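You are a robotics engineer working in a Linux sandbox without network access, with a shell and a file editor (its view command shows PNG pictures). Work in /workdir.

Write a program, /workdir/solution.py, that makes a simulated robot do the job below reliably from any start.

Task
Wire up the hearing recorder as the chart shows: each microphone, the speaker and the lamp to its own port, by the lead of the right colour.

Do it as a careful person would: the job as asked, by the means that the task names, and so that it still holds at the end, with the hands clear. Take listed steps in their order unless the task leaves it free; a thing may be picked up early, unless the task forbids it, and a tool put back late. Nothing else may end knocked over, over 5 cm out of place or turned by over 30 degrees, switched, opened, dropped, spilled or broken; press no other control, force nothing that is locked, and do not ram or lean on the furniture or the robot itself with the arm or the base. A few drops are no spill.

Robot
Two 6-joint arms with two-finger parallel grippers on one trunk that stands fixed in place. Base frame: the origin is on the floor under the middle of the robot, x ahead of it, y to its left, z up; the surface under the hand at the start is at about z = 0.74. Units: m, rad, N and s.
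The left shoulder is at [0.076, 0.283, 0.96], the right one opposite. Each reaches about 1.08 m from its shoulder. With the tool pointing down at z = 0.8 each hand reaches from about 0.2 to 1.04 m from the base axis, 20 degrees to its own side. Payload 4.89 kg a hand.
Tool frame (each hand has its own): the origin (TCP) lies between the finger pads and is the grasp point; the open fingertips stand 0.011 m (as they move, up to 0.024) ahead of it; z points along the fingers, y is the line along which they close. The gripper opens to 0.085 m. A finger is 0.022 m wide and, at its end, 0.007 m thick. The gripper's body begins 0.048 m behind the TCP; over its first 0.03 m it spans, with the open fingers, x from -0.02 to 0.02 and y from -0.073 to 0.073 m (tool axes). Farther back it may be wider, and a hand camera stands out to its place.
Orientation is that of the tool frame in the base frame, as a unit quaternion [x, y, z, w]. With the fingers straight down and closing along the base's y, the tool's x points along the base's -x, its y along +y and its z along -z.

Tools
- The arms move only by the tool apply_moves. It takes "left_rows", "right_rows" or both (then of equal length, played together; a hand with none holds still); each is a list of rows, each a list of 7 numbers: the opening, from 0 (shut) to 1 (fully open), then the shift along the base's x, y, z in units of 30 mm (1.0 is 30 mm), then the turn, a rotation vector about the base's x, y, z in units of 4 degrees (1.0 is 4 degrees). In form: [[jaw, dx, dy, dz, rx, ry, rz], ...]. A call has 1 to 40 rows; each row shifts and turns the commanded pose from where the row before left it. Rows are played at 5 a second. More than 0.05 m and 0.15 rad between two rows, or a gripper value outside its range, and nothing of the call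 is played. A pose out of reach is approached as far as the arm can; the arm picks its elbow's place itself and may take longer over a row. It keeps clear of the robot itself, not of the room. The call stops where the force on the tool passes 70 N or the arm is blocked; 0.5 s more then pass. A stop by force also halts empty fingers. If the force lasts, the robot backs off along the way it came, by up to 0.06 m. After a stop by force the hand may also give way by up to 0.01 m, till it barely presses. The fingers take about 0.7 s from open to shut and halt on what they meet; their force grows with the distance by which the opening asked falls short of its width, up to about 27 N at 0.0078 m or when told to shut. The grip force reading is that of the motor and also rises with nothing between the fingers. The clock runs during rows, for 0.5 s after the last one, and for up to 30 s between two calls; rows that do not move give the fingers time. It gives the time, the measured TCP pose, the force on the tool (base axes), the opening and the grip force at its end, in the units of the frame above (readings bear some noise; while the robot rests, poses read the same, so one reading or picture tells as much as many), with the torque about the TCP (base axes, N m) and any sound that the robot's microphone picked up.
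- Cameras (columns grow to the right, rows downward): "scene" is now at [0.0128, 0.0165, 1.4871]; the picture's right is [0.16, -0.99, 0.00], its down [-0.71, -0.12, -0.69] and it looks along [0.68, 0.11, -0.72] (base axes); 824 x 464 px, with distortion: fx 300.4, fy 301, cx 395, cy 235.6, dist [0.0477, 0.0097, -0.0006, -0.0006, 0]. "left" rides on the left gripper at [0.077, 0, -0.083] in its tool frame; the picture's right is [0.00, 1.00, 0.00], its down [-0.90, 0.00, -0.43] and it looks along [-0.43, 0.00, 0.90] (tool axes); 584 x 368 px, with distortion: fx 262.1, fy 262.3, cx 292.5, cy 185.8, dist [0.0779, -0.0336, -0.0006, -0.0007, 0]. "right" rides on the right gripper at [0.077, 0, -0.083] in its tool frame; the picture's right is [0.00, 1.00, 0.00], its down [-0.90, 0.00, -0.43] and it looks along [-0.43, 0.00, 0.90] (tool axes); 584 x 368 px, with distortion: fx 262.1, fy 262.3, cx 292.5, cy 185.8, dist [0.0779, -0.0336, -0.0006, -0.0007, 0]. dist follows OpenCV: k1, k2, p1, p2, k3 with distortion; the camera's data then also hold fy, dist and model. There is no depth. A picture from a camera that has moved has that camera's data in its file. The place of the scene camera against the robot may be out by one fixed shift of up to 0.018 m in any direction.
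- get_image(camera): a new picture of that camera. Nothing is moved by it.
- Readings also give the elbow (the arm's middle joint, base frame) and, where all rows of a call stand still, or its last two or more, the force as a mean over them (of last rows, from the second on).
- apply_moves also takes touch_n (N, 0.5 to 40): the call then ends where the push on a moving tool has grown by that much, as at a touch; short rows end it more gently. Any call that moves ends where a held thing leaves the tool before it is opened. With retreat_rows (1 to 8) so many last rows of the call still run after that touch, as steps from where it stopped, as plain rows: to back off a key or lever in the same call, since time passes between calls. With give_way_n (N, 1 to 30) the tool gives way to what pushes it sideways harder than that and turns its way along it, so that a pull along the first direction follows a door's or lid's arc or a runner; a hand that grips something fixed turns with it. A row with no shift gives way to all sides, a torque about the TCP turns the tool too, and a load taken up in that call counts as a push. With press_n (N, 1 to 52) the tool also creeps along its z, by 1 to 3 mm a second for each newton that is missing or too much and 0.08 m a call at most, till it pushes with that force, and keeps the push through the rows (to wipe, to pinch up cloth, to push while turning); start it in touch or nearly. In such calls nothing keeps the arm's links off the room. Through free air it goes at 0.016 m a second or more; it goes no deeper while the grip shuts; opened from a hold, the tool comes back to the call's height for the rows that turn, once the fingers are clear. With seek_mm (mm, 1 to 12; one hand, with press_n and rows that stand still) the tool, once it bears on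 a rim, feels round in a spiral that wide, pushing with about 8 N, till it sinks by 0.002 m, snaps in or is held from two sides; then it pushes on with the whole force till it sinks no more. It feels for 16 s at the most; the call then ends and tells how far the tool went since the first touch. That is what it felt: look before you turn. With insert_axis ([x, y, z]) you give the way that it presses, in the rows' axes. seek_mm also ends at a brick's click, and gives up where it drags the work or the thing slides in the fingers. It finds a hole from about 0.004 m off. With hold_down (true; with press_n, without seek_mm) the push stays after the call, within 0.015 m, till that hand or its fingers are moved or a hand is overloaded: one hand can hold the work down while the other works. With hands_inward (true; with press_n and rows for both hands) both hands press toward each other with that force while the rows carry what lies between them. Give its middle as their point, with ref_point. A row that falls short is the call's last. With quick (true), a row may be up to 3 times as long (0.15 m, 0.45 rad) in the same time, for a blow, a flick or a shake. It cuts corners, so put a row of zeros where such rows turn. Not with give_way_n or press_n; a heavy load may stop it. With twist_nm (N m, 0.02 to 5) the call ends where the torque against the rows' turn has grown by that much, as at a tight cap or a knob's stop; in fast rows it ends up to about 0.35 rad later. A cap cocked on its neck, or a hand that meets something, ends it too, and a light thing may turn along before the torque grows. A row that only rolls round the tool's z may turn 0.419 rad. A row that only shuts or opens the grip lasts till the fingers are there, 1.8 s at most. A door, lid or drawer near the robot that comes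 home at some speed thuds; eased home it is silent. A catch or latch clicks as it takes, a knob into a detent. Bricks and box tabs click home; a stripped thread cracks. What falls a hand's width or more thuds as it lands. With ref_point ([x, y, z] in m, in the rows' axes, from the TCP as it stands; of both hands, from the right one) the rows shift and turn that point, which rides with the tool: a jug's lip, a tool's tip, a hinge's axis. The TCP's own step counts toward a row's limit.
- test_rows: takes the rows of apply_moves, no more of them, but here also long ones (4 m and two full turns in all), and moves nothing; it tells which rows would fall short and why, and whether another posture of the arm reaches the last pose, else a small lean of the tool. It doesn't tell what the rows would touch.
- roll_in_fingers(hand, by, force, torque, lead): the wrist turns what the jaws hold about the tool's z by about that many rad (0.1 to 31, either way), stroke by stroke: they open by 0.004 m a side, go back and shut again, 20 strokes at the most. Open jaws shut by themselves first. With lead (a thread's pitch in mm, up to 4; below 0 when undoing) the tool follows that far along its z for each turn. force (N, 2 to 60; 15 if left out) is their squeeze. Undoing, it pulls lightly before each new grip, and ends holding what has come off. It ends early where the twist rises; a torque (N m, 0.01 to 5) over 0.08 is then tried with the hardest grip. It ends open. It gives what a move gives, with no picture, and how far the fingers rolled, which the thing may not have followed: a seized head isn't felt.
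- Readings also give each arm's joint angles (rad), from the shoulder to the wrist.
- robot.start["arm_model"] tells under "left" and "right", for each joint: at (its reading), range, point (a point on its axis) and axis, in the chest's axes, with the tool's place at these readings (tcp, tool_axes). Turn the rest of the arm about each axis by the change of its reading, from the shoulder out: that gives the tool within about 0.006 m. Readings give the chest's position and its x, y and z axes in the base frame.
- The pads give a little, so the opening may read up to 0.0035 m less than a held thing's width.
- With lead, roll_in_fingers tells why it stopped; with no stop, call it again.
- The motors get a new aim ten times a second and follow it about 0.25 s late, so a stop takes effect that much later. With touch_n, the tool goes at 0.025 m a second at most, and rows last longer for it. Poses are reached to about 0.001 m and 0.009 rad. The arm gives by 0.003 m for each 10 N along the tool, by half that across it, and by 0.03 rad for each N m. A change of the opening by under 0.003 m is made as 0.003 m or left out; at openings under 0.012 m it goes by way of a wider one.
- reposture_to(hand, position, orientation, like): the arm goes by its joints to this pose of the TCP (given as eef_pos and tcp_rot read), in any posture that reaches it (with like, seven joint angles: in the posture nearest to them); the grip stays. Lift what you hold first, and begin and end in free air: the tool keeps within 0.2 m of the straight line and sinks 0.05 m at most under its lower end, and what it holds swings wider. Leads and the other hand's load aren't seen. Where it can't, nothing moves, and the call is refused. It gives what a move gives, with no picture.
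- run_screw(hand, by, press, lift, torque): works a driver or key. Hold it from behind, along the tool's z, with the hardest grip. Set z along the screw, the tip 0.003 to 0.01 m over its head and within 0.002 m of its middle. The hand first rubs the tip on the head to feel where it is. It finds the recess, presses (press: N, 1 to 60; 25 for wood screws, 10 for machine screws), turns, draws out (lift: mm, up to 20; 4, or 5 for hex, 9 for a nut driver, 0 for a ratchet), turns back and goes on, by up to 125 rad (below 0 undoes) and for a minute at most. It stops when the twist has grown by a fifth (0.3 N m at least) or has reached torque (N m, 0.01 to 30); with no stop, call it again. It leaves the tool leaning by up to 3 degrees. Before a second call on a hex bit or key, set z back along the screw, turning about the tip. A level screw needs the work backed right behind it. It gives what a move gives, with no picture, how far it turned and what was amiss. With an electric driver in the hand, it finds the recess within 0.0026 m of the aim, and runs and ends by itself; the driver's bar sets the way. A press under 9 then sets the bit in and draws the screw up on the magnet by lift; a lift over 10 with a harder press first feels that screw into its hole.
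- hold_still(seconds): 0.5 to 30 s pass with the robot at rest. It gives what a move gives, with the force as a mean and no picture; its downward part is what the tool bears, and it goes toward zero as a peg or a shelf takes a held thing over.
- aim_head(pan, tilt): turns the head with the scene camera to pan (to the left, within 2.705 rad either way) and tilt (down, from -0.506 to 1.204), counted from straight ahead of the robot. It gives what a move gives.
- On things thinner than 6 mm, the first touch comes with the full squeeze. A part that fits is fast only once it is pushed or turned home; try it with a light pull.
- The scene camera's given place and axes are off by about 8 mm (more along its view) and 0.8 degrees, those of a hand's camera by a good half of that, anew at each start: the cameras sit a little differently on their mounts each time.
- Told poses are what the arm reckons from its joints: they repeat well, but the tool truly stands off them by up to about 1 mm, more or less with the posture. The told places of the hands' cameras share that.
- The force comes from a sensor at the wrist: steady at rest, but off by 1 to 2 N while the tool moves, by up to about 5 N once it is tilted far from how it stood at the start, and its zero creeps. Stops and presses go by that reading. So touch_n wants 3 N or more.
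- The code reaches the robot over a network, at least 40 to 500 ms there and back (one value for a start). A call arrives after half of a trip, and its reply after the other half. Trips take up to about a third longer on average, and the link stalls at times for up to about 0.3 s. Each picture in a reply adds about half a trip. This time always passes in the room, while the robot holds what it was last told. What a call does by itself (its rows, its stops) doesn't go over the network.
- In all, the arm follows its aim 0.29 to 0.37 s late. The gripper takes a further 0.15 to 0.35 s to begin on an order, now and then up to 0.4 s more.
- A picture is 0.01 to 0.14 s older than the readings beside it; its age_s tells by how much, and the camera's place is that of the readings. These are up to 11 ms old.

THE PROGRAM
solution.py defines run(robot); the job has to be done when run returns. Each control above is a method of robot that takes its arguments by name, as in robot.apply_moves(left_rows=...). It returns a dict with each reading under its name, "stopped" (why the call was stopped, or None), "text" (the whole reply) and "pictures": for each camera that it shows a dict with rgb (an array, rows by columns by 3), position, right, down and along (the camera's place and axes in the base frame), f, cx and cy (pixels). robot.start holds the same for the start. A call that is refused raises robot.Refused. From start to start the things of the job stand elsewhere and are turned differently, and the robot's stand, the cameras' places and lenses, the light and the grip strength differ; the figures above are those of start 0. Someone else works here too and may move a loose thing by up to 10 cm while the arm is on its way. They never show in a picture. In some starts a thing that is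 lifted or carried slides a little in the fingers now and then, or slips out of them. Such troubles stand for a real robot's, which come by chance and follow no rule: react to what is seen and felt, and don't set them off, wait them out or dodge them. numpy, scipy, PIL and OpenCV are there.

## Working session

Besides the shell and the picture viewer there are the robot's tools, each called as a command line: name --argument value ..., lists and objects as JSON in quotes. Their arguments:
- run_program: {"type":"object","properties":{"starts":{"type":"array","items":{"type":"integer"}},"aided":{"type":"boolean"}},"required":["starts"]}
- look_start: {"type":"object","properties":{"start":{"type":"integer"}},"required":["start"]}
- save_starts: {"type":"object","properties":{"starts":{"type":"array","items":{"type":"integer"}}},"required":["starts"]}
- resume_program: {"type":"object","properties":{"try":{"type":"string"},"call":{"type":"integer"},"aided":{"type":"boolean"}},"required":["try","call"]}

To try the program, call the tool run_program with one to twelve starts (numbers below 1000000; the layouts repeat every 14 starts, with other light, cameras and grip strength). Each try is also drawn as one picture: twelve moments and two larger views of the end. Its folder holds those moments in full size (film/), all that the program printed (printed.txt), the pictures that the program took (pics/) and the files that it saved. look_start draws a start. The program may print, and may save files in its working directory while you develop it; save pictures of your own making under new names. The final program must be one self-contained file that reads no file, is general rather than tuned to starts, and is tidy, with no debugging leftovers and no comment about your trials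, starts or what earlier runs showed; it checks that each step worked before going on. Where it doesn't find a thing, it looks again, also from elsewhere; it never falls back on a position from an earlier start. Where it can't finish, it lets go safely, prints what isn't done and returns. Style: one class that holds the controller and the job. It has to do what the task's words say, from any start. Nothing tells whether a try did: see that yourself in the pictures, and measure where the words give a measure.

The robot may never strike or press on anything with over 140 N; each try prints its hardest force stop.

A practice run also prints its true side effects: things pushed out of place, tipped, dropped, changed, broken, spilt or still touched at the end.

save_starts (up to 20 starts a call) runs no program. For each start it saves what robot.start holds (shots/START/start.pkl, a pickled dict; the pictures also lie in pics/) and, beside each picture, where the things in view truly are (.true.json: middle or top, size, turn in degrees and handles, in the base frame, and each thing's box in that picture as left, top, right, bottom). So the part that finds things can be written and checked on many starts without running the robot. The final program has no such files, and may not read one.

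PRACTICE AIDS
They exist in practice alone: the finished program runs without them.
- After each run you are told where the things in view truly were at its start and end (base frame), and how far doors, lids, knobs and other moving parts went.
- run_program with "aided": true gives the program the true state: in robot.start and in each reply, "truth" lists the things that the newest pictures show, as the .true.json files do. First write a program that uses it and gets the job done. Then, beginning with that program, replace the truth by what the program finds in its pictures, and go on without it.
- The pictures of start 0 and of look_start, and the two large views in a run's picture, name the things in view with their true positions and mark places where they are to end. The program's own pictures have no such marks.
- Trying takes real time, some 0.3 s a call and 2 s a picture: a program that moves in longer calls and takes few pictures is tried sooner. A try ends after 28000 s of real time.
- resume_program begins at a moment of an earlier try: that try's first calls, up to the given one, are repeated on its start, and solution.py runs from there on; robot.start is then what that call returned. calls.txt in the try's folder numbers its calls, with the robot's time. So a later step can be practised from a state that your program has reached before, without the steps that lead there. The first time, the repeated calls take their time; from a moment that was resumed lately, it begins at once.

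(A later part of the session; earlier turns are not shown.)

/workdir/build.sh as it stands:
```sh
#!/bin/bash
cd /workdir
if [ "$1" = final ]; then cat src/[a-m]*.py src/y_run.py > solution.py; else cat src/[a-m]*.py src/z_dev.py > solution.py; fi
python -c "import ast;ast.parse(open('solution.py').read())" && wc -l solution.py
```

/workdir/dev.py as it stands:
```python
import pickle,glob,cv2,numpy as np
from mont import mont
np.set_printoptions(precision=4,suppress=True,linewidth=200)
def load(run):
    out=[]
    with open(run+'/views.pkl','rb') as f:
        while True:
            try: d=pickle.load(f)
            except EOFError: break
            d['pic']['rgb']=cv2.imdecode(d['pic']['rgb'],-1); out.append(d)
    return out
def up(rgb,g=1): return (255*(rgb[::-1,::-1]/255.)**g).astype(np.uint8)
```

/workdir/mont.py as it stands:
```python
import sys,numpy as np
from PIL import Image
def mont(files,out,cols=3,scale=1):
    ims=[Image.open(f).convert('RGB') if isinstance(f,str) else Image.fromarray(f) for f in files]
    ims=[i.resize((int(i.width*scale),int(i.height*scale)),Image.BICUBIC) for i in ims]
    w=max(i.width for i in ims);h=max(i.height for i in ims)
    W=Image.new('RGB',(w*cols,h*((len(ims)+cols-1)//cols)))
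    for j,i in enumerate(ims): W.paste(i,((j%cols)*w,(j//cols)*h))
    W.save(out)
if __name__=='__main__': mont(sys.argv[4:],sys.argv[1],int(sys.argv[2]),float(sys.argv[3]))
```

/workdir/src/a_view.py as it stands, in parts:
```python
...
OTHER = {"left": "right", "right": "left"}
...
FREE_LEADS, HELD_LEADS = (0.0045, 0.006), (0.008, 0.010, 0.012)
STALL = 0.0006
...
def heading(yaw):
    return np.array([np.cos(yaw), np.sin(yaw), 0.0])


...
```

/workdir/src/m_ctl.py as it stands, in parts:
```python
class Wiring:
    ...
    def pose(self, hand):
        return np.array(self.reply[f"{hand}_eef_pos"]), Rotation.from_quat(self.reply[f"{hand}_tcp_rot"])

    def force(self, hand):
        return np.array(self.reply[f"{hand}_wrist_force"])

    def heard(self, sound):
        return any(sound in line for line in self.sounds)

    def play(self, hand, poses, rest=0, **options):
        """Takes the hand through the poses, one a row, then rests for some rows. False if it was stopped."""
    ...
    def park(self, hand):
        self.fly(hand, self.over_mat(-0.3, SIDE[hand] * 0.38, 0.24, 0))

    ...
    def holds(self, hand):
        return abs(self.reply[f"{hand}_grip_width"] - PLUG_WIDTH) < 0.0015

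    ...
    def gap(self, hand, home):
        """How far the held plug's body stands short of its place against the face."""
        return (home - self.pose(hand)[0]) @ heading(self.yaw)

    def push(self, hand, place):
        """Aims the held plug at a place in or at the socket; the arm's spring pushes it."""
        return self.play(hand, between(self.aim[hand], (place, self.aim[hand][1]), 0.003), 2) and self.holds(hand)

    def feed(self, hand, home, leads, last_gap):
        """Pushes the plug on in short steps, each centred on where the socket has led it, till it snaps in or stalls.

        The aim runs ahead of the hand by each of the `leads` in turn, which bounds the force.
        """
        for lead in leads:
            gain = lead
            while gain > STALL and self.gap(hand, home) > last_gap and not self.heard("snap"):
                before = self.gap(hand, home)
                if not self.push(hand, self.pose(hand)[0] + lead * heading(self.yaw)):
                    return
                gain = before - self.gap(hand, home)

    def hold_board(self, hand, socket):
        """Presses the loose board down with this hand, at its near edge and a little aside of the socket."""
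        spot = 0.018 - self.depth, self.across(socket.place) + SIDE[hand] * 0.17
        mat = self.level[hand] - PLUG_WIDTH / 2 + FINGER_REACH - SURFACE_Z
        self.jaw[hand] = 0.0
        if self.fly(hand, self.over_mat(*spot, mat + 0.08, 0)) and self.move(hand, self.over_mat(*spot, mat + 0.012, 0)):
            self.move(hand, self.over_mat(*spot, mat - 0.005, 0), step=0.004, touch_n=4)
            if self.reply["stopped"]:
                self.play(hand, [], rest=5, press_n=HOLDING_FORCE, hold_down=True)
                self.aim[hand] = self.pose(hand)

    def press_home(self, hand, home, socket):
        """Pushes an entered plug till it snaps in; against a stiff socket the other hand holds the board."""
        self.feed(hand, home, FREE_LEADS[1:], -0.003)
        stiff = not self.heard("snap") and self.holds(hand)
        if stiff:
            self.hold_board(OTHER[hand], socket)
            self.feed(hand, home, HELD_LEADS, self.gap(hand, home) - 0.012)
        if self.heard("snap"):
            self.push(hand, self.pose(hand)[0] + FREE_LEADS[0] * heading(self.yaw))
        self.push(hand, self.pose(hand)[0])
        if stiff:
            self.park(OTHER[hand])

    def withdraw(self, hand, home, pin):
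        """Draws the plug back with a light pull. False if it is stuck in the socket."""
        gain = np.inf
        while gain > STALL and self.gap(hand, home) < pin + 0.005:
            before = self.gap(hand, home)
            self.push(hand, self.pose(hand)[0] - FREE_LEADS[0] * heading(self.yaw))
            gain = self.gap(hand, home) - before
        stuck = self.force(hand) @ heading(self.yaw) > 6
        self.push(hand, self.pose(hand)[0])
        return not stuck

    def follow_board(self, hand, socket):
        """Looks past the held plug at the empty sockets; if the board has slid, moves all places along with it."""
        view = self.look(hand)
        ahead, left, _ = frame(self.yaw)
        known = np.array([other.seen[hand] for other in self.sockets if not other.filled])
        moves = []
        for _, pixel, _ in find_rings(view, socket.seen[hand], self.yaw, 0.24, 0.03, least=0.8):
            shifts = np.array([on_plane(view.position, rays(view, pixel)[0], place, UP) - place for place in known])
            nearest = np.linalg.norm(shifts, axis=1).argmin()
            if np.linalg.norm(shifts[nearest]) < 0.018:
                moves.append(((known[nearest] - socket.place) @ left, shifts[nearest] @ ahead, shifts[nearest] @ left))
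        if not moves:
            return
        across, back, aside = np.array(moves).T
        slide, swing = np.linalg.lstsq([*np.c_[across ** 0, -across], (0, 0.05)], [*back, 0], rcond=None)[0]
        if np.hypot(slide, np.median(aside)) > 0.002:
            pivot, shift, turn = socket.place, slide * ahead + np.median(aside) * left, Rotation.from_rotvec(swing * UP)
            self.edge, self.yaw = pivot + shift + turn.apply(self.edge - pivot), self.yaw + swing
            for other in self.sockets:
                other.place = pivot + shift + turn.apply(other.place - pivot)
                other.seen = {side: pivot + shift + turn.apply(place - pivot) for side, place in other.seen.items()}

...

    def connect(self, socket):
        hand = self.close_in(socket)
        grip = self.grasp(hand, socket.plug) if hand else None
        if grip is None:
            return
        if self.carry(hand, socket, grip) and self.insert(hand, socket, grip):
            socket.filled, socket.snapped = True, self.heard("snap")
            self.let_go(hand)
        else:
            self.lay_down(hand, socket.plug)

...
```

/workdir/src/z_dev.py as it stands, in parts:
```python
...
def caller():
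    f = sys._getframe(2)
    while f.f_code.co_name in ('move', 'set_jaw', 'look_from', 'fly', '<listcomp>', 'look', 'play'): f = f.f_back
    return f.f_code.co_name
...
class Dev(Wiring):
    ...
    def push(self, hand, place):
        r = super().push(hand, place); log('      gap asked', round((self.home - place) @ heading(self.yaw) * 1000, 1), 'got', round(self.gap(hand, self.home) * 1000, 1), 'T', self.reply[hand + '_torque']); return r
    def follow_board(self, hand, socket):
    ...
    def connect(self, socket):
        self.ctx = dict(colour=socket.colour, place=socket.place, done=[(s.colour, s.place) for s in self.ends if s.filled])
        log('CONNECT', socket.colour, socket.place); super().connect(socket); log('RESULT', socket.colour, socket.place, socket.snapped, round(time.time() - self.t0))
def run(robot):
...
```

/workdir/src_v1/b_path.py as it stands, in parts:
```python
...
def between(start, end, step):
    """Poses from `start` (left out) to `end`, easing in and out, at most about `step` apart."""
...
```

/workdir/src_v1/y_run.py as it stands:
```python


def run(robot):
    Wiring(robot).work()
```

```bash
cd /workdir; for k in 0 1 2; do python cond.py runs/016_start$k | cut -c1-330; done
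```

```text
["FRAME [0.831 0.062 0.74 ] -0.0022625494272242963 0.252 {'left': 0.7566, 'right': 0.7552} {'left': array([ 3.1,  1.5, -5. , -0.3, 13. , -3.5]), 'right': array([-2.5,  0.7, -7.6,  3.8, -7. ,  3.7])} 12"]
0: green [0.831 0.0943 0.776 ] M[(0.88,[-0.2,0.1])] / 11.5:4N 8.2:4N 6.0:9N 3.5:9N 1.5:10N!snap 1.2:14N 1.3:2N d(0.1,0.1) True 200
1: green [0.831 0.3373 0.7758] M[(0.91,[0.1,-0.1])] / 12.7:4N 10.3:8N 7.4:6N 6.3:12N 6.0:13N 5.2:17N 4.9:20N H0.4 H0.6 H1.2 H34.6 4.1:7N 3.8:15N 3.6:21N 6.3:-8N 16.0:0N 25.3:1N 30.3:1N 
      204.6 lay_down l [0.7585 0.1759 0.8214] err [-5.2 -0.6 -0.9] F [-0.5, 0.6, -0.2] w 0.0131 
     
      208.2 lay_down l [0.7634 0.1765 0.7797] err [-0.3 -0. 0.4] F [-0.7, 0.3, 0.2] w 0.0127 
     d(-2.4,-1.2) False 381
2: green [0.831 0.3373 0.7758] M[(0.89,[-0.1,-0.6])] / 11.8:4N 10.0:10N 7.5:7N 6.3:13N 6.1:14N 5.5:18N 5.2:20N H0.2 H0.1 H1.8 H34.5 4.4:9N 4.2:16N 3.9:22N 6.3:-9N 16.2:0N 25.7:0N 30.5:0N 
      275.1 lay_down l [0.7584 0.1766 0.8214] err [-5.2 0. -0.9] F [-0.4, 0.6, -0.4] w 0.0127 
     
      278.7 lay_down l [0.7633 0.1766 0.7799] err [-0.3 0. 0.6] F [-0.8, 0.3, -0.1] w 0.0127 
     d(-2.1,-2.4) False 564
3: green [0.831 0.3373 0.7758] M[(0.88,[0.9,-0.3])] / 10.8:3N 7.2:6N 5.1:12N 4.7:16N 3.9:20N 3.7:21N H0.5 H0.7 H1.3 H34.9 2.9:8N 2.7:15N 2.5:21N 6.4:-5N 15.9:0N 25.5:0N 30.3:0N 
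      344.2 lay_down l [0.7599 0.1759 0.8217] err [-5. -0.7 -0.6] F [-0.6, 0.7, -0.1] w 0.0127 
     
      347.9 lay_down l [0.7646 0.1764 0.7794] err [-0.3 -0.2 0.1] F [-0.6, 0.5, 0.3] w 0.0127 
     d(-1.3,-0.3) False 758
4: red [0.8312 0.1703 0.7759] M[2.0,-0.1]-0.0[(0.84,[2.1,-0.2])] / 11.1:3N 7.3:5N 4.8:10N 2.6:9N 1.0:12N!snap 0.9:17N 1.0:2N d(-0.4,0.1) True 835
5: blue [0.8333 0.1321 0.7758] M[(0.88,[0.4,0.0])] / 11.7:4N 9.2:6N 7.5:7N 6.8:11N 6.3:12N 5.3:14N 4.8:18N H1.1 H1.0 H1.3 H35.5 3.5:7N 3.1:16N 1.0:16N!snap 1.2:-1N 2.4:-10N d(0.1,0.4) True 987
6: blue [0.8331 0.2502 0.776 ] M[(0.88,[-0.2,0.1])] / 10.7:2N 7.0:5N 5.0:10N 3.5:13N 1.8:13N 0.1:13N!snap -0.0:18N 0.1:5N d(-0.1,0.3) True 1082
7: red [0.8329 0.4252 0.7759] M[(0.88,[1.1,-0.1])] / 11.2:2N 8.7:8N 6.0:8N 4.5:13N 4.1:14N 2.8:18N 1.5:17N -0.2:17N!snap -0.3:16N -0.2:5N d(0.0,0.4) True 1173
8: yellow [0.8331 0.0561 0.776 ] M[(0.89,[-0.2,-0.3])] / 11.7:5N 8.2:6N 6.2:10N 5.4:14N 5.0:15N 3.4:15N 1.4:15N!snap 1.1:15N 1.2:4N d(0.2,0.2) True 1258
9: yellow [ 0.8327 -0.1875 0.7749] M[(0.93,[-0.0,0.0])] / 11.7:6N 8.4:5N 6.8:13N 6.3:15N 5.7:20N H-0.1 H0.0 H0.5 H35.1 5.3:7N 5.1:14N 4.9:21N 8.8:-6N 18.2:-1N 27.6:-1N 32.5:-1N 
      628.2 lay_down r [ 0.7605 -0.0271 0.8202] err [-4.5 0.5 -0.7] F [1.0, 0.2, 0.6] w 0.0127 
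     
      631.8 lay_down r [ 0.7649 -0.0272 0.7779] err [-0.1 0.4 0. ] F [1.0, 0.7, 1.3] w 0.0127 
     d(0.7,-1.1) False 1433
10: yellow [ 0.8327 -0.1875 0.7749] M[(0.9,[-0.2,0.6])] / 11.8:3N 10.0:8N 7.2:6N 6.2:12N 6.0:12N 5.2:17N 4.8:18N H-0.1 H-0.3 H0.9 H35.7 4.5:6N 4.3:14N 4.1:20N 8.4:-6N 17.8:-1N 27.2:-1N 31.6:-1N 
      697.8 lay_down r [ 0.7608 -0.0284 0.82 ] err [-4.5 -0.7 -0.9] F [0.3, -0.1, 0.4] w 0.0127 
     
      701.4 lay_down r [ 0.765 -0.0271 0.7784] err [-0.3 0.6 0.5] F [0.4, 0.2, 1.2] w 0.0127 
     d(-0.3,-1.5) False 1618
11: yellow [ 0.8327 -0.1875 0.7749] M[(0.91,[1.1,0.5])] / 12.1:1N 9.9:7N 7.0:4N 6.1:9N 5.6:12N 4.8:16N 4.7:16N H0.2 H0.0 H0.6 H35.5 4.3:6N 4.2:12N 3.8:18N 8.0:-7N 18.1:-1N 28.0:-2N 33.3:-1N 
      767.6 lay_down r [ 0.7598 -0.0275 0.8201] err [-5.8 0.3 -0.8] F [0.5, -0.2, 0.3] w 0.0127 
     
      771.2 lay_down r [ 0.7649 -0.0277 0.7779] err [-0.7 0.1 0. ] F [0.8, 0.1, 1.3] w 0.0127 
     d(1.2,-2.1) False 1805
12: orange [ 0.8326 -0.0204 0.7752] M[(0.9,[2.0,-0.3])] / 7.7:2N 4.9:7N 4.0:11N 3.7:13N 2.5:17N 0.0:13N!snap -1.4:13N -1.3:5N d(0.2,-0.3) True 1885
13: white [ 0.8328 -0.2755 0.775 ] M[(0.95,[1.6,0.1])] / 10.7:0N 7.6:4N 4.3:4N 2.3:10N 1.5:13N 1.1:15N -1.1:11N -3.7:14N!snap -3.8:17N -3.6:3N d(0.6,-0.3) True 1975
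14: orange [ 0.8331 -0.1005 0.7748] M[(0.98,[1.9,-0.0])] / 7.4:1N 4.8:5N 3.0:8N 1.3:8N -1.0:8N!snap -1.4:14N -1.3:0N d(0.4,-0.1) True 2045
15: white [0.8331 0.0182 0.776 ] M[2.8,-0.2]0.0[(0.94,[2.8,-0.2])] / 11.6:0N 8.4:4N 5.4:5N 4.2:11N 3.4:13N 2.9:15N 2.5:17N H-0.4 H-0.2 H0.9 H36.8 1.6:6N 1.4:13N -0.7:15N!snap -0.4:-3N 0.8:-11N d(0.7,-0.5) True 2216
16: green [0.8358 0.337 0.7758]  False 2290
17: green [0.8358 0.337 0.7758]  False 2350
18: green [0.8358 0.337 0.7758]  False 2407
19: yellow [ 0.8355 -0.1877 0.7749]  False 2411
20: yellow [ 0.8355 -0.1877 0.7749]  False 2413
21: yellow [ 0.8355 -0.1877 0.7749]  False 2415
22: green [0.8358 0.337 0.7758]  False 2484
23: green [0.8358 0.337 0.7758]  False 2545
24: green [0.8358 0.337 0.7758]  False 2604
25: yellow [ 0.8355 -0.1877 0.7749]  False 2607
26: yellow [ 0.8355 -0.1877 0.7749]  False 2610
27: yellow [ 0.8355 -0.1877 0.7749]  False 2612
["FRAME [0.8317 0.08   0.74  ] -0.03939523604838819 0.256 {'left': 0.756, 'right': 0.7559} {'left': array([-0.6, -5.4, -0.9, -1.3, -6.9, -2.3]), 'right': array([ -1.2,  -4.3,   5.6, -11.7,  -9.8,  -3.7]"]
0: green [0.8322 0.0935 0.7759] M[(0.94,[0.2,-0.1])] / 11.9:3N 9.6:8N 7.3:6N 6.5:10N 6.1:12N 5.2:15N 4.7:18N H-0.4 H-0.1 H0.3 H35.2 4.1:7N 3.9:13N 3.9:19N 6.5:-10N 16.1:-0N 25.7:-0N 30.3:-0N 
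      276.8 lay_down l [0.7595 0.1037 0.8211] err [-5. -0.3 -0.6] F [0.1, 1.5, -0.6] w 0.0132 
     
      280.3 lay_down l [0.764 0.1043 0.7788] err [-0.5 0.3 0.1] F [0.4, 1.2, -0.8] w 0.0132 
     d(-1.4,0.0) False 407
1: green [0.8322 0.0935 0.7759] M[(0.94,[0.2,0.2])] / 11.7:4N 9.4:8N 6.4:6N 5.5:12N 4.9:15N 4.8:15N 4.2:19N H-0.6 H0.0 H0.4 H35.2 3.8:7N 3.6:14N 3.5:19N 7.6:-5N 16.8:-0N 26.2:-1N 31.0:-0N 
      338.1 lay_down l [0.7602 0.1042 0.8217] err [-4.7 0.5 -0. ] F [0.7, 1.0, -0.9] w 0.0132 
     
      341.6 lay_down l [0.765 0.1033 0.7787] err [ 0.1 -0.4 -0. ] F [0.8, 1.3, -0.3] w 0.0132 
     d(0.3,-0.9) False 560
2: green [0.8322 0.0935 0.7759] M[(0.94,[0.7,-0.1])] / 11.9:2N 9.3:7N 6.4:6N 5.3:12N 4.8:15N 4.1:18N 3.7:20N H0.1 H0.0 H0.6 H35.3 3.4:7N 3.2:14N 3.1:19N 6.9:-6N 16.5:-1N 26.1:-1N 31.1:-1N 
      399.1 lay_down l [0.7612 0.1032 0.8208] err [-4.5 -0.1 -0.9] F [0.7, 1.3, -0.9] w 0.0132 
     
      402.6 lay_down l [0.7651 0.103 0.7789] err [-0.6 -0.3 0.2] F [0.4, 0.9, -0.7] w 0.0132 
     d(-1.0,-1.3) False 723
3: green [0.832 0.3366 0.776 ] M[(0.94,[1.8,0.3])] / 10.8:0N 6.3:4N 4.2:8N 2.8:12N 0.7:10N -1.1:11N!snap -1.1:17N -1.1:4N d(-0.3,-0.2) True 806
4: yellow [0.8324 0.0554 0.7758] M[(0.96,[0.9,0.5])] / 10.9:0N 7.2:4N 4.6:8N 3.6:10N 3.1:12N 0.9:12N -1.1:12N!snap -1.2:16N -1.0:1N d(-0.1,-0.4) True 888
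5: yellow [ 0.8314 -0.1872 0.7765] M[(0.95,[1.5,-0.1])] / 11.0:2N 8.0:6N 5.1:7N 3.9:12N 3.2:15N 2.9:16N 0.3:13N -1.4:16N!snap -1.5:18N -1.4:5N d(-0.2,-0.4) True 974
6: white [ 0.8311 -0.2754 0.7767] M[2.0,0.4]0.0[(0.94,[2.0,0.4])] / 11.1:1N 8.5:7N 5.7:6N 4.5:12N 4.1:14N 3.3:18N 3.0:20N H0.2 H0.3 H1.2 H35.8 2.2:7N 2.0:15N 1.8:21N 4.2:-11N 14.6:-0N 24.1:0N 29.4:0N 
      585.0 lay_down r [ 0.7623 -0.2859 0.8211] err [-5.6 0.2 -0.5] F [0.0, -0.2, -0.3] w 0.0129 
     
      588.5 lay_down r [ 0.7681 -0.2856 0.7787] err [0.2 0.5 0.1] F [-0.4, 0.3, 0.1] w 0.0129 
     d(0.1,-1.5) False 1166
7: white [ 0.8331 -0.275 0.7767] M[(0.94,[0.2,0.1])] / 11.5:1N 8.6:5N 7.0:10N 4.9:6N 3.8:11N 3.3:14N 2.5:18N 2.1:19N H0.2 H0.2 H1.9 H33.5 1.5:8N 1.3:15N 1.3:21N 3.5:-12N 14.5:-0N 24.5:-0N 29.3:0N 
      657.5 lay_down r [ 0.7631 -0.2852 0.8213] err [-5.6 0.2 -0.3] F [-0.2, 0.0, 0.0] w 0.0129 
     
      661.0 lay_down r [ 0.7691 -0.286 0.7786] err [ 0.4 -0.6 0. ] F [-0.6, -0.3, 0.2] w 0.0129 
     d(-1.0,-1.6) False 1359
8: white [ 0.8331 -0.275 0.7767] M[(0.93,[1.0,0.4])] / 11.4:0N 7.7:2N 5.7:8N 3.1:8N 2.4:13N 2.2:14N 1.7:16N H0.3 H0.5 H2.3 H34.5 0.8:7N 0.7:8N 0.5:15N 0.1:19N 2.1:-9N 11.0:-0N 20.2:-0N 25.1:-0N 
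      728.4 lay_down r [ 0.7656 -0.2856 0.8212] err [-4.3 -0. -0.4] F [0.2, -0.1, -0.1] w 0.0129 
     
      731.9 lay_down r [ 0.7697 -0.2854 0.7788] err [-0.2 0.2 0.2] F [-0.3, -0.2, 0.3] w 0.0129 
     d(-1.0,-1.1) False 1554
9: orange [ 0.8333 -0.0198 0.7763] M[(0.89,[1.8,-0.3])] / 6.9:0N 4.5:7N 2.9:12N 2.1:15N 1.1:14N 0.1:14N -0.5:14N!snap -1.3:14N -1.2:5N d(0.6,-0.6) True 1648
10: red [0.8336 0.1701 0.7761] M[(0.92,[2.0,-0.3])] / 11.3:2N 7.6:3N 4.4:6N 2.9:10N 0.8:11N -1.4:11N!snap -1.6:15N -1.5:1N d(-0.4,-0.3) True 1722
11: orange [ 0.8332 -0.0998 0.7766] M[2.4,0.1]0.0[(0.96,[2.4,-0.4])] / 7.9:3N 5.8:6N 4.6:10N 4.0:12N 0.9:10N!snap -0.1:10N -0.0:0N d(-0.5,-0.9) True 1804
12: white [0.8371 0.0176 0.7758] M[(0.89,[-0.1,0.1])] / 11.6:2N 7.9:4N 5.1:5N 3.4:10N 1.5:12N -0.1:12N!snap -1.4:13N -1.3:1N d(0.2,-0.7) True 1901
13: blue [0.8362 0.1322 0.776 ] M[(0.95,[-0.5,-0.2])] / 11.2:2N 7.6:4N 5.8:10N 4.9:13N 4.5:14N 2.0:13N 0.5:17N!snap 0.5:17N 0.6:4N d(-0.3,-0.1) True 2001
14: blue [0.8362 0.2502 0.7759] M[(0.96,[-1.3,-0.3])] / 11.9:3N 8.1:4N 6.5:11N 5.9:13N 5.2:17N 4.9:18N H0.4 H0.4 H0.9 H34.4 4.3:7N 4.1:13N 4.0:20N 8.5:-5N 17.9:-1N 27.6:-1N 33.0:-1N 
      982.5 lay_down l [0.7541 0.3979 0.8215] err [-5.3 0. -0.2] F [0.2, -0.3, 0.0] w 0.0129 
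     
      986.0 lay_down l [0.7591 0.3982 0.779 ] err [-0.3 0.3 0.3] F [0.0, 0.4, 0.5] w 0.0129 
     d(-1.6,-0.8) False 2199
15: blue [0.8362 0.2502 0.7759] M[(0.96,[-0.7,-0.4])] / 11.6:3N 7.8:4N 6.3:11N 5.3:14N 5.0:15N 4.5:19N H0.5 H0.6 H1.7 H35.7 2.0:11N 1.9:13N -0.0:15N!snap 0.1:5N 1.8:-8N d(-0.7,-0.3) True 2338
16: red [0.8359 0.4251 0.776 ] M[(0.93,[-0.2,-0.2])] / 11.5:2N 7.1:5N 5.3:12N 4.7:15N 4.3:16N 1.1:13N!snap 0.1:14N 0.2:5N d(-0.1,-0.4) True 2425
17: green [0.8366 0.094 0.7759] 
      1106.5 grasp l [0.7761 0.1227 0.7971] err [ 0. -0.1 -0. ] F [0.9, 0.1, 3.1] w 0.0248 stopped in row 4 (left hand): the force on the tool changed by as much as was asked; the commanded pose now lies on the row'
      False 2456
18: green [0.8366 0.094 0.7759] 
      1116.5 grasp l [0.7769 0.1239 0.7972] err [0.5 0.4 0.1] F [1.1, 1.1, 2.6] w 0.0251 stopped in row 4 (left hand): the force on the tool changed by as much as was asked; the commanded pose now lies on the row's 
      False 2472
19: green [0.8366 0.094 0.7759] 
      1126.4 grasp l [0.7768 0.1241 0.797 ] err [0.7 0.1 0. ] F [0.0, 0.9, 2.5] w 0.0248 stopped in row 4 (left hand): the force on the tool changed by as much as was asked; the commanded pose now lies on the row's 
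      False 2489
20: white [ 0.8355 -0.2749 0.7767] M[(0.95,[0.4,-0.1])] / 11.2:-0N 7.9:4N 5.9:8N 3.1:8N 2.2:13N 1.8:15N 1.3:18N H1.0 H0.7 H1.4 H36.1 0.5:7N 0.5:9N 0.3:15N -0.0:21N 1.9:-9N 10.6:-1N 19.5:-0N 23.9:-0N 
      1206.5 lay_down r [ 0.7626 -0.2391 0.8209] err [-4.5 -0.6 -0.7] F [0.6, -0.1, 0.4] w 0.0129 
     
      1210.0 lay_down r [ 0.7671 -0.2382 0.7789] err [-0. 0.3 0.3] F [0.5, -0.1, 0.6] w 0.0129 
     d(-0.8,-0.8) False 2727
21: white [ 0.8355 -0.2749 0.7767] M[(0.94,[1.0,0.2])] / 10.8:-0N 7.6:3N 4.5:6N 2.7:10N 2.2:13N 1.3:17N 0.9:18N H0.6 H1.0 H1.8 H34.7 0.3:8N 0.2:15N 0.1:21N 2.0:-12N 8.0:-12N 11.9:-17N 17.1:-12N 22.7:-14N 22.9:-14N d(0.6,-0.3) False 2918
22: green [0.8366 0.094 0.7759] 
      1309.6 grasp l [0.77 0.1268 0.7976] err [ 0.8 -0.1 0. ] F [-0.2, 1.0, 2.3] w 0.0244 stopped in row 4 (left hand): the force on the tool changed by as much as was asked; the commanded pose now lies on the row's
      False 2944
23: green [0.8366 0.094 0.7759] 
      1319.9 grasp l [0.7691 0.1269 0.7975] err [ 0.6 0.2 -0. ] F [0.9, 0.2, 2.3] w 0.0248 stopped in row 4 (left hand): the force on the tool changed by as much as was asked; the commanded pose now lies on the row'
      False 2959
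24: green [0.8366 0.094 0.7759] 
      1330.2 grasp l [0.769 0.127 0.7972] err [0.5 0.1 0.1] F [-0.3, 1.0, 2.7] w 0.0244 stopped in row 4 (left hand): the force on the tool changed by as much as was asked; the commanded pose now lies on the row's l
      False 2973
["FRAME [0.8311 0.1466 0.74  ] 0.05367675101642945 0.24765825044813639 {'left': 0.7564, 'right': 0.7565} {'left': array([ 0.7, -1.9,  0.6,  4.7, -3.3,  8.2]), 'right': array([ 1.9, -2.6, -6.8, -5.4,  5."]
0: green [0.8311 0.1438 0.7756] M[(0.93,[0.1,0.0])] / 11.4:4N 7.8:5N 6.1:9N 3.9:9N 2.0:9N!snap 1.0:12N 1.1:1N d(0.0,0.3) True 199
1: green [0.8309 0.3867 0.7758] M[(0.92,[0.1,0.3])] / 12.2:4N 9.8:6N 7.1:8N 6.1:13N 5.8:14N 4.9:18N 3.7:16N 2.5:16N 1.2:16N!snap 1.1:16N 1.3:1N d(0.2,0.1) True 291
2: red [0.831 0.2198 0.7758] M[(0.93,[0.6,-0.1])] / 11.3:2N 8.1:5N 5.5:8N 4.4:12N 4.0:14N 1.2:12N -0.5:14N!snap -0.5:14N -0.4:1N d(0.0,0.4) True 378
3: blue [0.8311 0.1819 0.7756] M[(0.91,[1.2,-0.1])] / 10.6:1N 6.9:4N 5.4:10N 4.3:13N 3.8:16N 0.7:12N!snap -0.4:13N -0.3:4N d(-0.2,0.5) True 475
4: blue [0.8309 0.2998 0.7757] M[(0.95,[0.3,0.1])] / 11.5:3N 9.5:9N 6.9:7N 6.0:12N 5.6:14N 4.8:19N 4.5:20N H0.3 H0.4 H1.2 H35.2 4.1:7N 3.9:15N 3.4:22N 7.5:-5N 17.5:-0N 26.8:-0N 31.5:-0N 
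      339.9 lay_down l [0.7548 0.4452 0.8211] err [-5. -0.2 -1. ] F [-0.5, 0.0, 1.4] w 0.0128 
     
      343.4 lay_down l [0.7598 0.4454 0.7796] err [ 0. -0. 0.5] F [-0.4, -0.1, 1.6] w 0.0128 
     d(0.9,-1.4) False 685
5: blue [0.8309 0.2998 0.7757] M[(0.96,[0.5,-0.2])] / 11.0:3N 8.7:10N 6.1:8N 5.4:13N 5.2:14N 4.2:18N 3.9:20N H0.2 H0.7 H1.4 H35.6 3.4:9N 3.2:16N 2.8:22N 6.2:-6N 15.7:0N 25.2:1N 30.6:0N 
      416.2 lay_down l [0.751 0.4441 0.8221] err [-5.4 -0.2 -0. ] F [-0.8, -0.6, 1.2] w 0.0128 
     
      419.9 lay_down l [0.7564 0.4442 0.7789] err [ 0. -0.1 -0.2] F [-1.0, 0.5, 1.6] w 0.0128 
     d(-1.3,-0.4) False 904
6: blue [0.8309 0.2998 0.7757] M[(0.94,[1.6,-0.4])] / 11.4:3N 8.9:7N 6.3:6N 5.2:12N 4.8:14N 4.1:18N 3.9:20N H0.4 H0.6 H0.8 H35.2 3.0:8N 2.9:8N 2.8:14N 2.5:21N 6.1:-5N 14.9:0N 23.7:0N 28.1:0N 
      493.3 lay_down l [0.7492 0.444 0.8217] err [-4.9 0.2 -0.4] F [-0.7, -0.2, 1.3] w 0.0128 
     
      497.0 lay_down l [0.7537 0.444 0.7792] err [-0.4 0.2 0.1] F [-0.9, -0.3, 1.3] w 0.0128 
     d(0.1,-0.8) False 1108
7: red [0.8309 0.4748 0.7758] M[2.8,0.0]0.0[(0.94,[2.8,0.0])] / 12.1:4N 9.9:10N 7.3:9N 6.5:13N 6.0:16N 5.6:19N H0.1 H1.0 H1.0 H35.4 4.8:8N 4.6:16N 4.2:23N 6.1:-9N 9.6:-17N 14.2:-12N 18.9:-13N 23.3:-14N 23.4:-13N d(-1.2,0.9) False 1310
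8: white [ 0.8342 -0.2248 0.7763] M[-2.7,-1.0]0.6[(0.93,[-2.4,-1.0])] / 11.2:4N 8.4:7N 5.4:6N 3.7:13N 2.8:16N 2.5:18N 2.0:20N H0.2 H-0.3 H1.3 H35.1 -0.3:14N -0.4:13N -2.1:16N!snap -2.0:4N -0.6:-6N d(0.0,-0.3) True 1473
9: yellow [0.8283 0.1052 0.7763] M[(0.95,[-0.9,-0.4])] / 12.4:6N 8.7:6N 7.6:11N 7.3:13N 6.2:17N 5.8:19N H0.1 H0.8 H2.4 H35.8 5.4:9N 5.2:14N 4.9:21N 5.6:-13N 14.9:0N 24.2:0N 28.7:1N 
      703.1 lay_down l [0.7538 0.0936 0.8221] err [-5. 0.1 -0. ] F [-0.2, -0.5, 0.8] w 0.0133 
     
      706.8 lay_down l [0.7585 0.0932 0.7789] err [-0.3 -0.3 -0.2] F [-0.8, -0.4, 1.3] w 0.0133 
     d(0.0,0.1) False 1661
10: yellow [0.8283 0.1052 0.7763] M[(0.93,[-2.0,-0.1])] / 12.5:5N 9.0:5N 7.7:10N 7.0:12N 6.8:13N 5.8:18N 5.4:19N H0.0 H0.9 H1.9 H35.8 3.5:10N 2.4:14N 1.6:14N!snap 1.8:2N 3.2:-10N d(-0.5,0.2) True 1826
11: yellow [ 0.8304 -0.1379 0.7763] M[(0.93,[1.6,-0.2])] / 11.4:2N 8.5:7N 5.7:8N 4.2:12N 3.6:14N 2.2:16N 0.3:16N!snap 0.3:16N 0.5:2N d(-0.1,-0.4) True 1926
12: orange [0.8289 0.0292 0.7765] M[(0.94,[-0.5,-0.3])] / 7.9:6N 6.1:11N 5.3:14N 4.9:16N 3.9:18N 1.7:13N!snap 1.2:14N 1.4:3N d(-0.1,-0.5) True 2006
13: orange [ 0.8298 -0.0509 0.7763] M[(0.96,[0.9,0.1])] / 7.3:4N 5.0:9N 4.1:12N 3.4:14N 2.3:13N 1.5:14N 0.6:13N!snap -0.2:13N 0.0:2N d(0.0,-0.4) True 2104
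14: white [0.8288 0.0672 0.7763] M[(0.91,[0.5,0.5])] / 11.2:2N 8.3:7N 5.6:6N 4.3:12N 3.9:13N 3.0:17N 2.6:20N H-0.1 H0.2 H0.0 H34.7 2.2:8N 2.1:15N 1.8:21N 6.2:-4N 15.6:1N 25.2:1N 29.6:1N 
      957.3 lay_down r [ 0.7631 -0.1656 0.8219] err [-4.9 0.1 -0.3] F [-0.9, 1.3, -0.9] w 0.0128 
     
      961.0 lay_down r [ 0.7678 -0.1654 0.7794] err [-0.2 0.3 0.2] F [-1.1, 0.7, -0.3] w 0.0128 
     d(-0.6,0.2) False 2330
15: white [0.8288 0.0672 0.7763] M[(0.91,[0.0,0.3])] / 11.0:2N 8.3:5N 5.1:6N 4.0:10N 3.5:12N 2.3:18N 1.9:20N H-0.2 H0.3 H0.9 H35.7 1.3:8N 1.2:15N 1.0:21N 5.5:-4N 15.0:1N 24.6:1N 29.5:1N 
      1030.9 lay_down r [ 0.7631 -0.1635 0.822 ] err [-4.9 -0.1 -0.2] F [-0.9, 1.0, -1.0] w 0.0128 
     
      1034.6 lay_down r [ 0.7679 -0.1634 0.7791] err [-0.1 0. -0.1] F [-1.5, 0.5, -0.3] w 0.0128 
     d(0.4,-0.5) False 2553
16: white [0.8288 0.0672 0.7763] M[(0.92,[0.2,0.4])] / 11.1:2N 8.4:6N 5.8:6N 4.1:10N 3.4:12N 3.1:14N 2.2:17N 1.8:19N H-0.4 H-0.3 H0.4 H35.6 1.6:5N 1.4:15N 1.3:18N 5.6:-3N 15.0:0N 24.9:0N 30.2:1N 
      1105.8 lay_down r [ 0.7616 -0.1604 0.8217] err [-5.7 0.9 -0.5] F [-0.6, 0.8, -0.7] w 0.0128 
     
      1109.5 lay_down r [ 0.7675 -0.1622 0.7792] err [ 0.2 -0.9 0. ] F [-0.6, 0.5, -0.4] w 0.0128 
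     d(1.1,-0.6) False 2806
17: blue [0.8258 0.2987 0.7757] M[(0.94,[-0.7,-0.4])] / 11.7:3N 9.9:9N 7.5:6N 6.5:10N 6.1:13N 5.4:17N 5.3:17N H0.5 H0.6 H1.8 H34.2 4.7:7N 4.6:15N 4.4:18N 8.7:-6N 18.8:-0N 28.4:0N 33.7:-0N 
      1198.6 lay_down l [0.7376 0.4369 0.8213] err [-5.4 0.2 -0.8] F [-0.6, -0.7, 0.7] w 0.0128 
     
      1202.3 lay_down l [0.7432 0.4368 0.7804] err [0.2 0.1 1.3] F [0.0, 0.0, 3.1] w 0.0128 
     d(-0.9,-0.5) False 3019
18: blue [0.8258 0.2987 0.7757] M[(0.96,[-0.9,-0.2])] / 12.0:4N 10.0:10N 7.2:9N 6.6:14N 5.7:19N 5.4:20N H0.4 H1.2 H1.7 H35.5 4.5:8N 4.3:15N 4.4:22N 7.7:-6N 17.7:-0N 27.0:-0N 31.8:-0N 
      1272.4 lay_down l [0.7374 0.4371 0.8213] err [-4.9 -0.3 -0.8] F [-0.3, -0.6, 0.8] w 0.0128 
     
      1276.1 lay_down l [0.7426 0.4374 0.7806] err [0.3 0. 1.5] F [1.4, 0.4, 3.4] w 0.0128 
     d(-0.5,-0.3) False 3220
19: blue [0.8258 0.2987 0.7757] M[(0.94,[0.2,-0.2])] / 11.3:5N 7.6:6N 6.1:14N 5.6:16N 4.6:21N 4.2:23N H0.7 H0.8 H1.5 H36.0 3.9:5N 3.7:15N 3.5:22N 7.3:-6N 17.4:-0N 27.3:0N 32.6:0N 
      1345.8 lay_down l [0.7375 0.4377 0.8215] err [-5.5 -0.4 -0.6] F [0.2, -0.6, 1.0] w 0.0133 
     
      1349.5 lay_down l [0.7432 0.4379 0.7803] err [ 0.2 -0.2 1.2] F [0.2, 0.0, 3.2] w 0.0133 
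     d(0.5,-0.8) False 3457
20: white [0.8288 0.0672 0.7763] M[2.5,0.7]0.0[(0.94,[2.5,0.7])] / 11.1:2N 8.1:6N 4.7:7N 3.2:12N 2.7:14N 2.0:19N 1.8:21N H-0.6 H-0.1 H-0.1 H34.5 1.1:9N 0.9:15N 0.7:21N 5.0:-4N 15.0:0N 24.8:0N 30.1:0N 
      1430.6 lay_down r [ 0.7635 -0.1597 0.8221] err [-5.2 0. -0.1] F [-0.6, 0.7, -1.0] w 0.0128 
     
      1434.3 lay_down r [ 0.7686 -0.1599 0.7784] err [-0.1 -0.2 -0.8] F [-0.4, 0.4, -0.5] w 0.0128 
     d(1.1,-0.3) False 3691
21: white [0.8313 0.0679 0.7763] M[(0.93,[0.6,0.2])] / 11.6:2N 8.6:6N 5.7:6N 4.1:10N 3.5:12N 2.7:16N 2.0:18N 2.0:19N H-0.5 H-0.1 H-0.1 H34.7 1.6:4N 1.5:11N 1.4:17N 6.2:-4N 16.6:0N 26.4:0N 31.6:0N 
      1512.8 lay_down r [ 0.7634 -0.1583 0.8226] err [-5.5 -0.2 0.4] F [-0.4, 0.3, -0.7] w 0.0128 
     
      1516.5 lay_down r [ 0.769 -0.1583 0.7782] err [ 0.1 -0.2 -1. ] F [-0.6, 0.3, -0.7] w 0.0128 
     d(-0.7,0.3) False 3919
22: white [0.8313 0.0679 0.7763] M[(0.94,[0.9,-0.1])] / 10.8:1N 7.7:5N 4.8:6N 3.0:11N 2.2:14N 2.2:14N 1.5:18N 1.2:19N H0.2 H-0.2 H0.3 H34.5 0.7:8N 0.6:14N 0.4:21N 4.9:-5N 14.1:-0N 23.9:-0N 28.7:-0N 
      1595.7 lay_down r [ 0.7641 -0.1567 0.8218] err [-5.1 -0. -0.4] F [-0.1, 0.2, -0.9] w 0.0128 
     
      1599.3 lay_down r [ 0.7693 -0.1566 0.7786] err [ 0.1 0.1 -0.6] F [-0.4, 0.2, -0.7] w 0.0128 
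     d(0.2,-1.0) False 4168
23: blue [0.8283 0.2995 0.7757] M[(0.94,[-0.7,-0.8])] / 11.7:5N 8.7:6N 7.1:11N 6.4:15N 6.0:17N 5.5:20N H0.4 H0.8 H1.6 H35.5 5.0:7N 4.9:14N 4.7:21N 8.2:-5N 17.3:0N 26.6:0N 31.0:-0N 
      1686.1 lay_down l [0.7396 0.4372 0.8215] err [-5.2 -0.1 -0.6] F [-0.7, -0.7, 0.5] w 0.0133 
     
      1689.8 lay_down l [0.7455 0.4375 0.7802] err [0.7 0.2 1.1] F [0.6, -0.2, 3.6] w 0.0133 
     d(0.0,-1.3) False 4408
24: blue [0.8283 0.2995 0.7757] M[(0.96,[-0.3,-0.6])] / 11.3:6N 7.9:6N 6.6:13N 6.0:16N 5.5:19N H0.3 H1.0 H1.3 H35.7 5.0:8N 4.5:14N 4.3:22N 8.5:-5N 18.3:0N 28.1:0N 33.2:0N 
      1758.4 lay_down l [0.7398 0.439 0.8215] err [-5.8 0.8 -0.6] F [-0.7, -1.0, 0.5] w 0.0133 
     
      1762.2 lay_down l [0.746 0.438 0.7801] err [ 0.4 -0.2 1. ] F [-0.4, 0.3, 3.9] w 0.0133 
     d(0.7,-0.8) False 4617
25: blue [0.8283 0.2995 0.7757] M[(0.95,[0.1,-0.6])] / 11.8:3N 9.8:9N 7.5:7N 6.4:11N 6.1:12N 5.1:19N 4.7:20N H0.7 H1.1 H1.5 H35.6 4.1:9N 3.9:15N 3.7:22N 8.3:-4N 18.0:1N 28.0:0N 33.3:0N 
      1833.5 lay_down l [0.7405 0.4389 0.8221] err [-5.8 0.2 -0. ] F [-1.5, -1.0, 0.6] w 0.0133 
     
      1837.2 lay_down l [0.7464 0.4389 0.7804] err [0.3 0.2 0.1] F [-1.1, -0.1, 2.8] w 0.0128 stopped in row 14 (left hand): the force on the tool changed by as much as was asked; the commanded pose now lies on the 
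     d(-1.5,-0.4) False 4884
26: white [0.8313 0.0679 0.7763] M[2.3,0.1]0.0[(0.93,[2.3,0.1])] / 11.2:1N 8.0:6N 4.7:6N 3.7:12N 3.0:15N 2.9:15N 2.1:18N 1.7:20N H-0.3 H-0.5 H0.9 H34.7 -0.0:11N -0.2:17N -2.6:18N!snap -2.4:3N -1.1:-9N d(0.5,0.1) True 5078
```

```bash
cd /workdir && cat > ed.py <<'EOF'
class F:
    def __init__(s,p): s.p=p; s.s=open(p).read()
    def __enter__(s): return s
    def __exit__(s,e,*a):
        if not e: open(s.p,'w').write(s.s)
    def sub(s,a,b,new):
        i=s.s.index(a); j=s.s.index(b,i) if b else len(s.s); s.s=s.s[:i]+new+s.s[j:]
    def rep(s,a,b):
        assert a in s.s,a; s.s=s.s.replace(a,b)
EOF
python - <<'EOF'
from ed import F
with F('src/m_ctl.py') as f:
    f.sub("    def push(self","    def feed(self",'''    def push(self, hand, place):
        """Aims the held plug at a place in or at the socket; the arm's spring pushes it."""
        return self.play(hand, between(self.aim[hand], (place, self.aim[hand][1]), 0.003), 2) and self.holds(hand)

    def nudge(self, hand, lead):
        """Aims straight ahead of where the hand stands, which centres the plug in the socket and bounds the force."""
        return self.push(hand, self.pose(hand)[0] + lead * heading(self.yaw))

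''')
    f.sub("    def feed(self","    def hold_board(self",'''    def feed(self, hand, home, leads, last_gap):
        """Nudges the plug on, harder each time it stalls, till it snaps in."""
        for lead in leads:
            gain = lead
            while gain > STALL and self.gap(hand, home) > last_gap and not self.heard("snap"):
                before = self.gap(hand, home)
                if not self.nudge(hand, lead):
                    return
                gain = before - self.gap(hand, home)

''')
    f.sub("    def press_home(self","    def follow_board(self",'''    def press_home(self, hand, home, socket):
        """Pushes an entered plug till it snaps in; against a stiff socket the other hand holds the board."""
        self.feed(hand, home, FREE_LEADS[1:], -0.003)
        stiff = not self.heard("snap") and self.nudge(hand, 0)
        if stiff:
            self.hold_board(OTHER[hand], socket)
            self.feed(hand, home, HELD_LEADS, self.gap(hand, home) - 0.012)
        if self.heard("snap"):
            self.nudge(hand, FREE_LEADS[0])
        self.nudge(hand, 0)
        if stiff:
            self.park(OTHER[hand])

    def withdraw(self, hand, home, pin):
        """Draws the plug back with a light pull. False if it is stuck in the socket."""
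        while self.gap(hand, home) < pin + 0.005:
            before = self.gap(hand, home)
            self.nudge(hand, -FREE_LEADS[0])
            if self.gap(hand, home) < before + STALL or self.force(hand) @ heading(self.yaw) > 10:
                self.nudge(hand, 0)
                return False
        return True

''')
with F('src/z_dev.py') as f:
    f.rep("'T', self.reply[hand + '_torque'])","'T', self.reply[hand + '_torque'], 'other', self.reply[OTHER[hand] + '_wrist_force'])")
    f.rep("'look', 'play')","'look', 'play', 'nudge')")
    f.rep("    def connect(self, socket):\n","    def connect(self, socket):\n        socket.tries = getattr(socket, 'tries', 0) + 1; Dev.fails = getattr(Dev, 'fails', 0)\n        if socket.tries > 4 or Dev.fails > 7: return\n")
    f.rep("round(time.time() - self.t0))","round(time.time() - self.t0)); Dev.fails += not socket.snapped")
EOF
./build.sh; grep -n "CONNECT" runs/016_start0/log.txt | head -3; awk '/CONNECT/{n++} n==2' runs/016_start0/log.txt | grep -E "carry" ; grep -E " 1(6[5-9]|7[0-9])\.[0-9] s" runs/016_start0/calls.txt
cat > t_v.py <<'EOF'
import sys; from dev import *
V=load(sys.argv[1]); N=list(map(int,sys.argv[2:]))
mont([up(v['pic']['rgb']) for v in V if v['n'] in N],'v/a.png',3,1)
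EOF
awk '/CONNECT/{n++} n==17||n==20' runs/016_start0/log.txt | grep -E "look|PLUGS" | cut -c1-200 | head -8;  awk '/CONNECT/{n++} n==20' runs/016_start0/log.txt | grep -E "look|PLUGS" | cut -c1-200; awk '/CONNECT/{n++} n==18' runs/016_start1/log.txt | grep -E "look|PLUGS" | cut -c1-200
```

```text
1072 solution.py
58:CONNECT green [0.831  0.0943 0.776 ]
91:CONNECT green [0.831  0.3373 0.7758]
145:CONNECT green [0.831  0.3373 0.7758]
    155.8 carry l [0.7719 0.2975 0.8311] err [-0.2  0.2 -0.3] F [-1.0, 0.2, -0.1] w 0.0127  
    158.8 carry l [0.7866 0.3372 0.7967] err [ 0.5 -0.1  0.3] F [-0.8, 0.3, 0.1] w 0.0127  
78 165.3 s apply_moves
79 166.9 s apply_moves
80 168.4 s apply_moves
81 169.8 s apply_moves
82 171.2 s apply_moves
83 176.2 s apply_moves
84 178.0 s apply_moves
  look 72 left locate
  PLUGS green [] [([0.825, 0.094, 0.776], -90.0), ([0.781, 0.177, 0.756], -88.0)]
  look 73 left locate
  PLUGS green [] [([0.825, 0.094, 0.776], -90.0), ([0.781, 0.177, 0.756], -88.0)]
  look 74 left locate
  PLUGS green [] [([0.825, 0.094, 0.776], -90.0), ([0.781, 0.177, 0.756], -88.0)]
  look 75 left locate
  PLUGS green [] [([0.825, 0.094, 0.776], -90.0), ([0.781, 0.177, 0.756], -88.0)]
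  look 129 right locate
  PLUGS yellow ['(0.7784 -0.0270 0.7552 yaw -166 s 0.69)'] [([0.824, 0.056, 0.776], -90.0), ([0.78, -0.028, 0.756], -93.0)]
  look 102 left locate
  PLUGS green ['(0.7830 0.1147 0.7560 yaw -50 s 0.81)'] [([0.783, 0.113, 0.756], -140.0), ([0.825, 0.337, 0.776], -89.0)]
  look 103 left close_in
  PLUGS green ['(0.7834 0.1139 0.7560 yaw -50 s 0.77)'] [([0.783, 0.113, 0.756], -140.0), ([0.825, 0.337, 0.776], -89.0)]
```

```bash
cd /workdir && rm -f v/a.png && python -c "
from dev import *
A=load('runs/016_start0');B=load('runs/016_start1');C=load('runs/016_start2')
g=lambda V,n:[up(v['pic']['rgb']) for v in V if v['n']==n][0]
mont([g(A,72),g(A,73),g(A,129),g(B,102),g(B,103),up([v for v in C if v['tag']=='inspect'][1]['pic']['rgb'])],'v/a.png',3,1)
"
```

```text
(no output)
```

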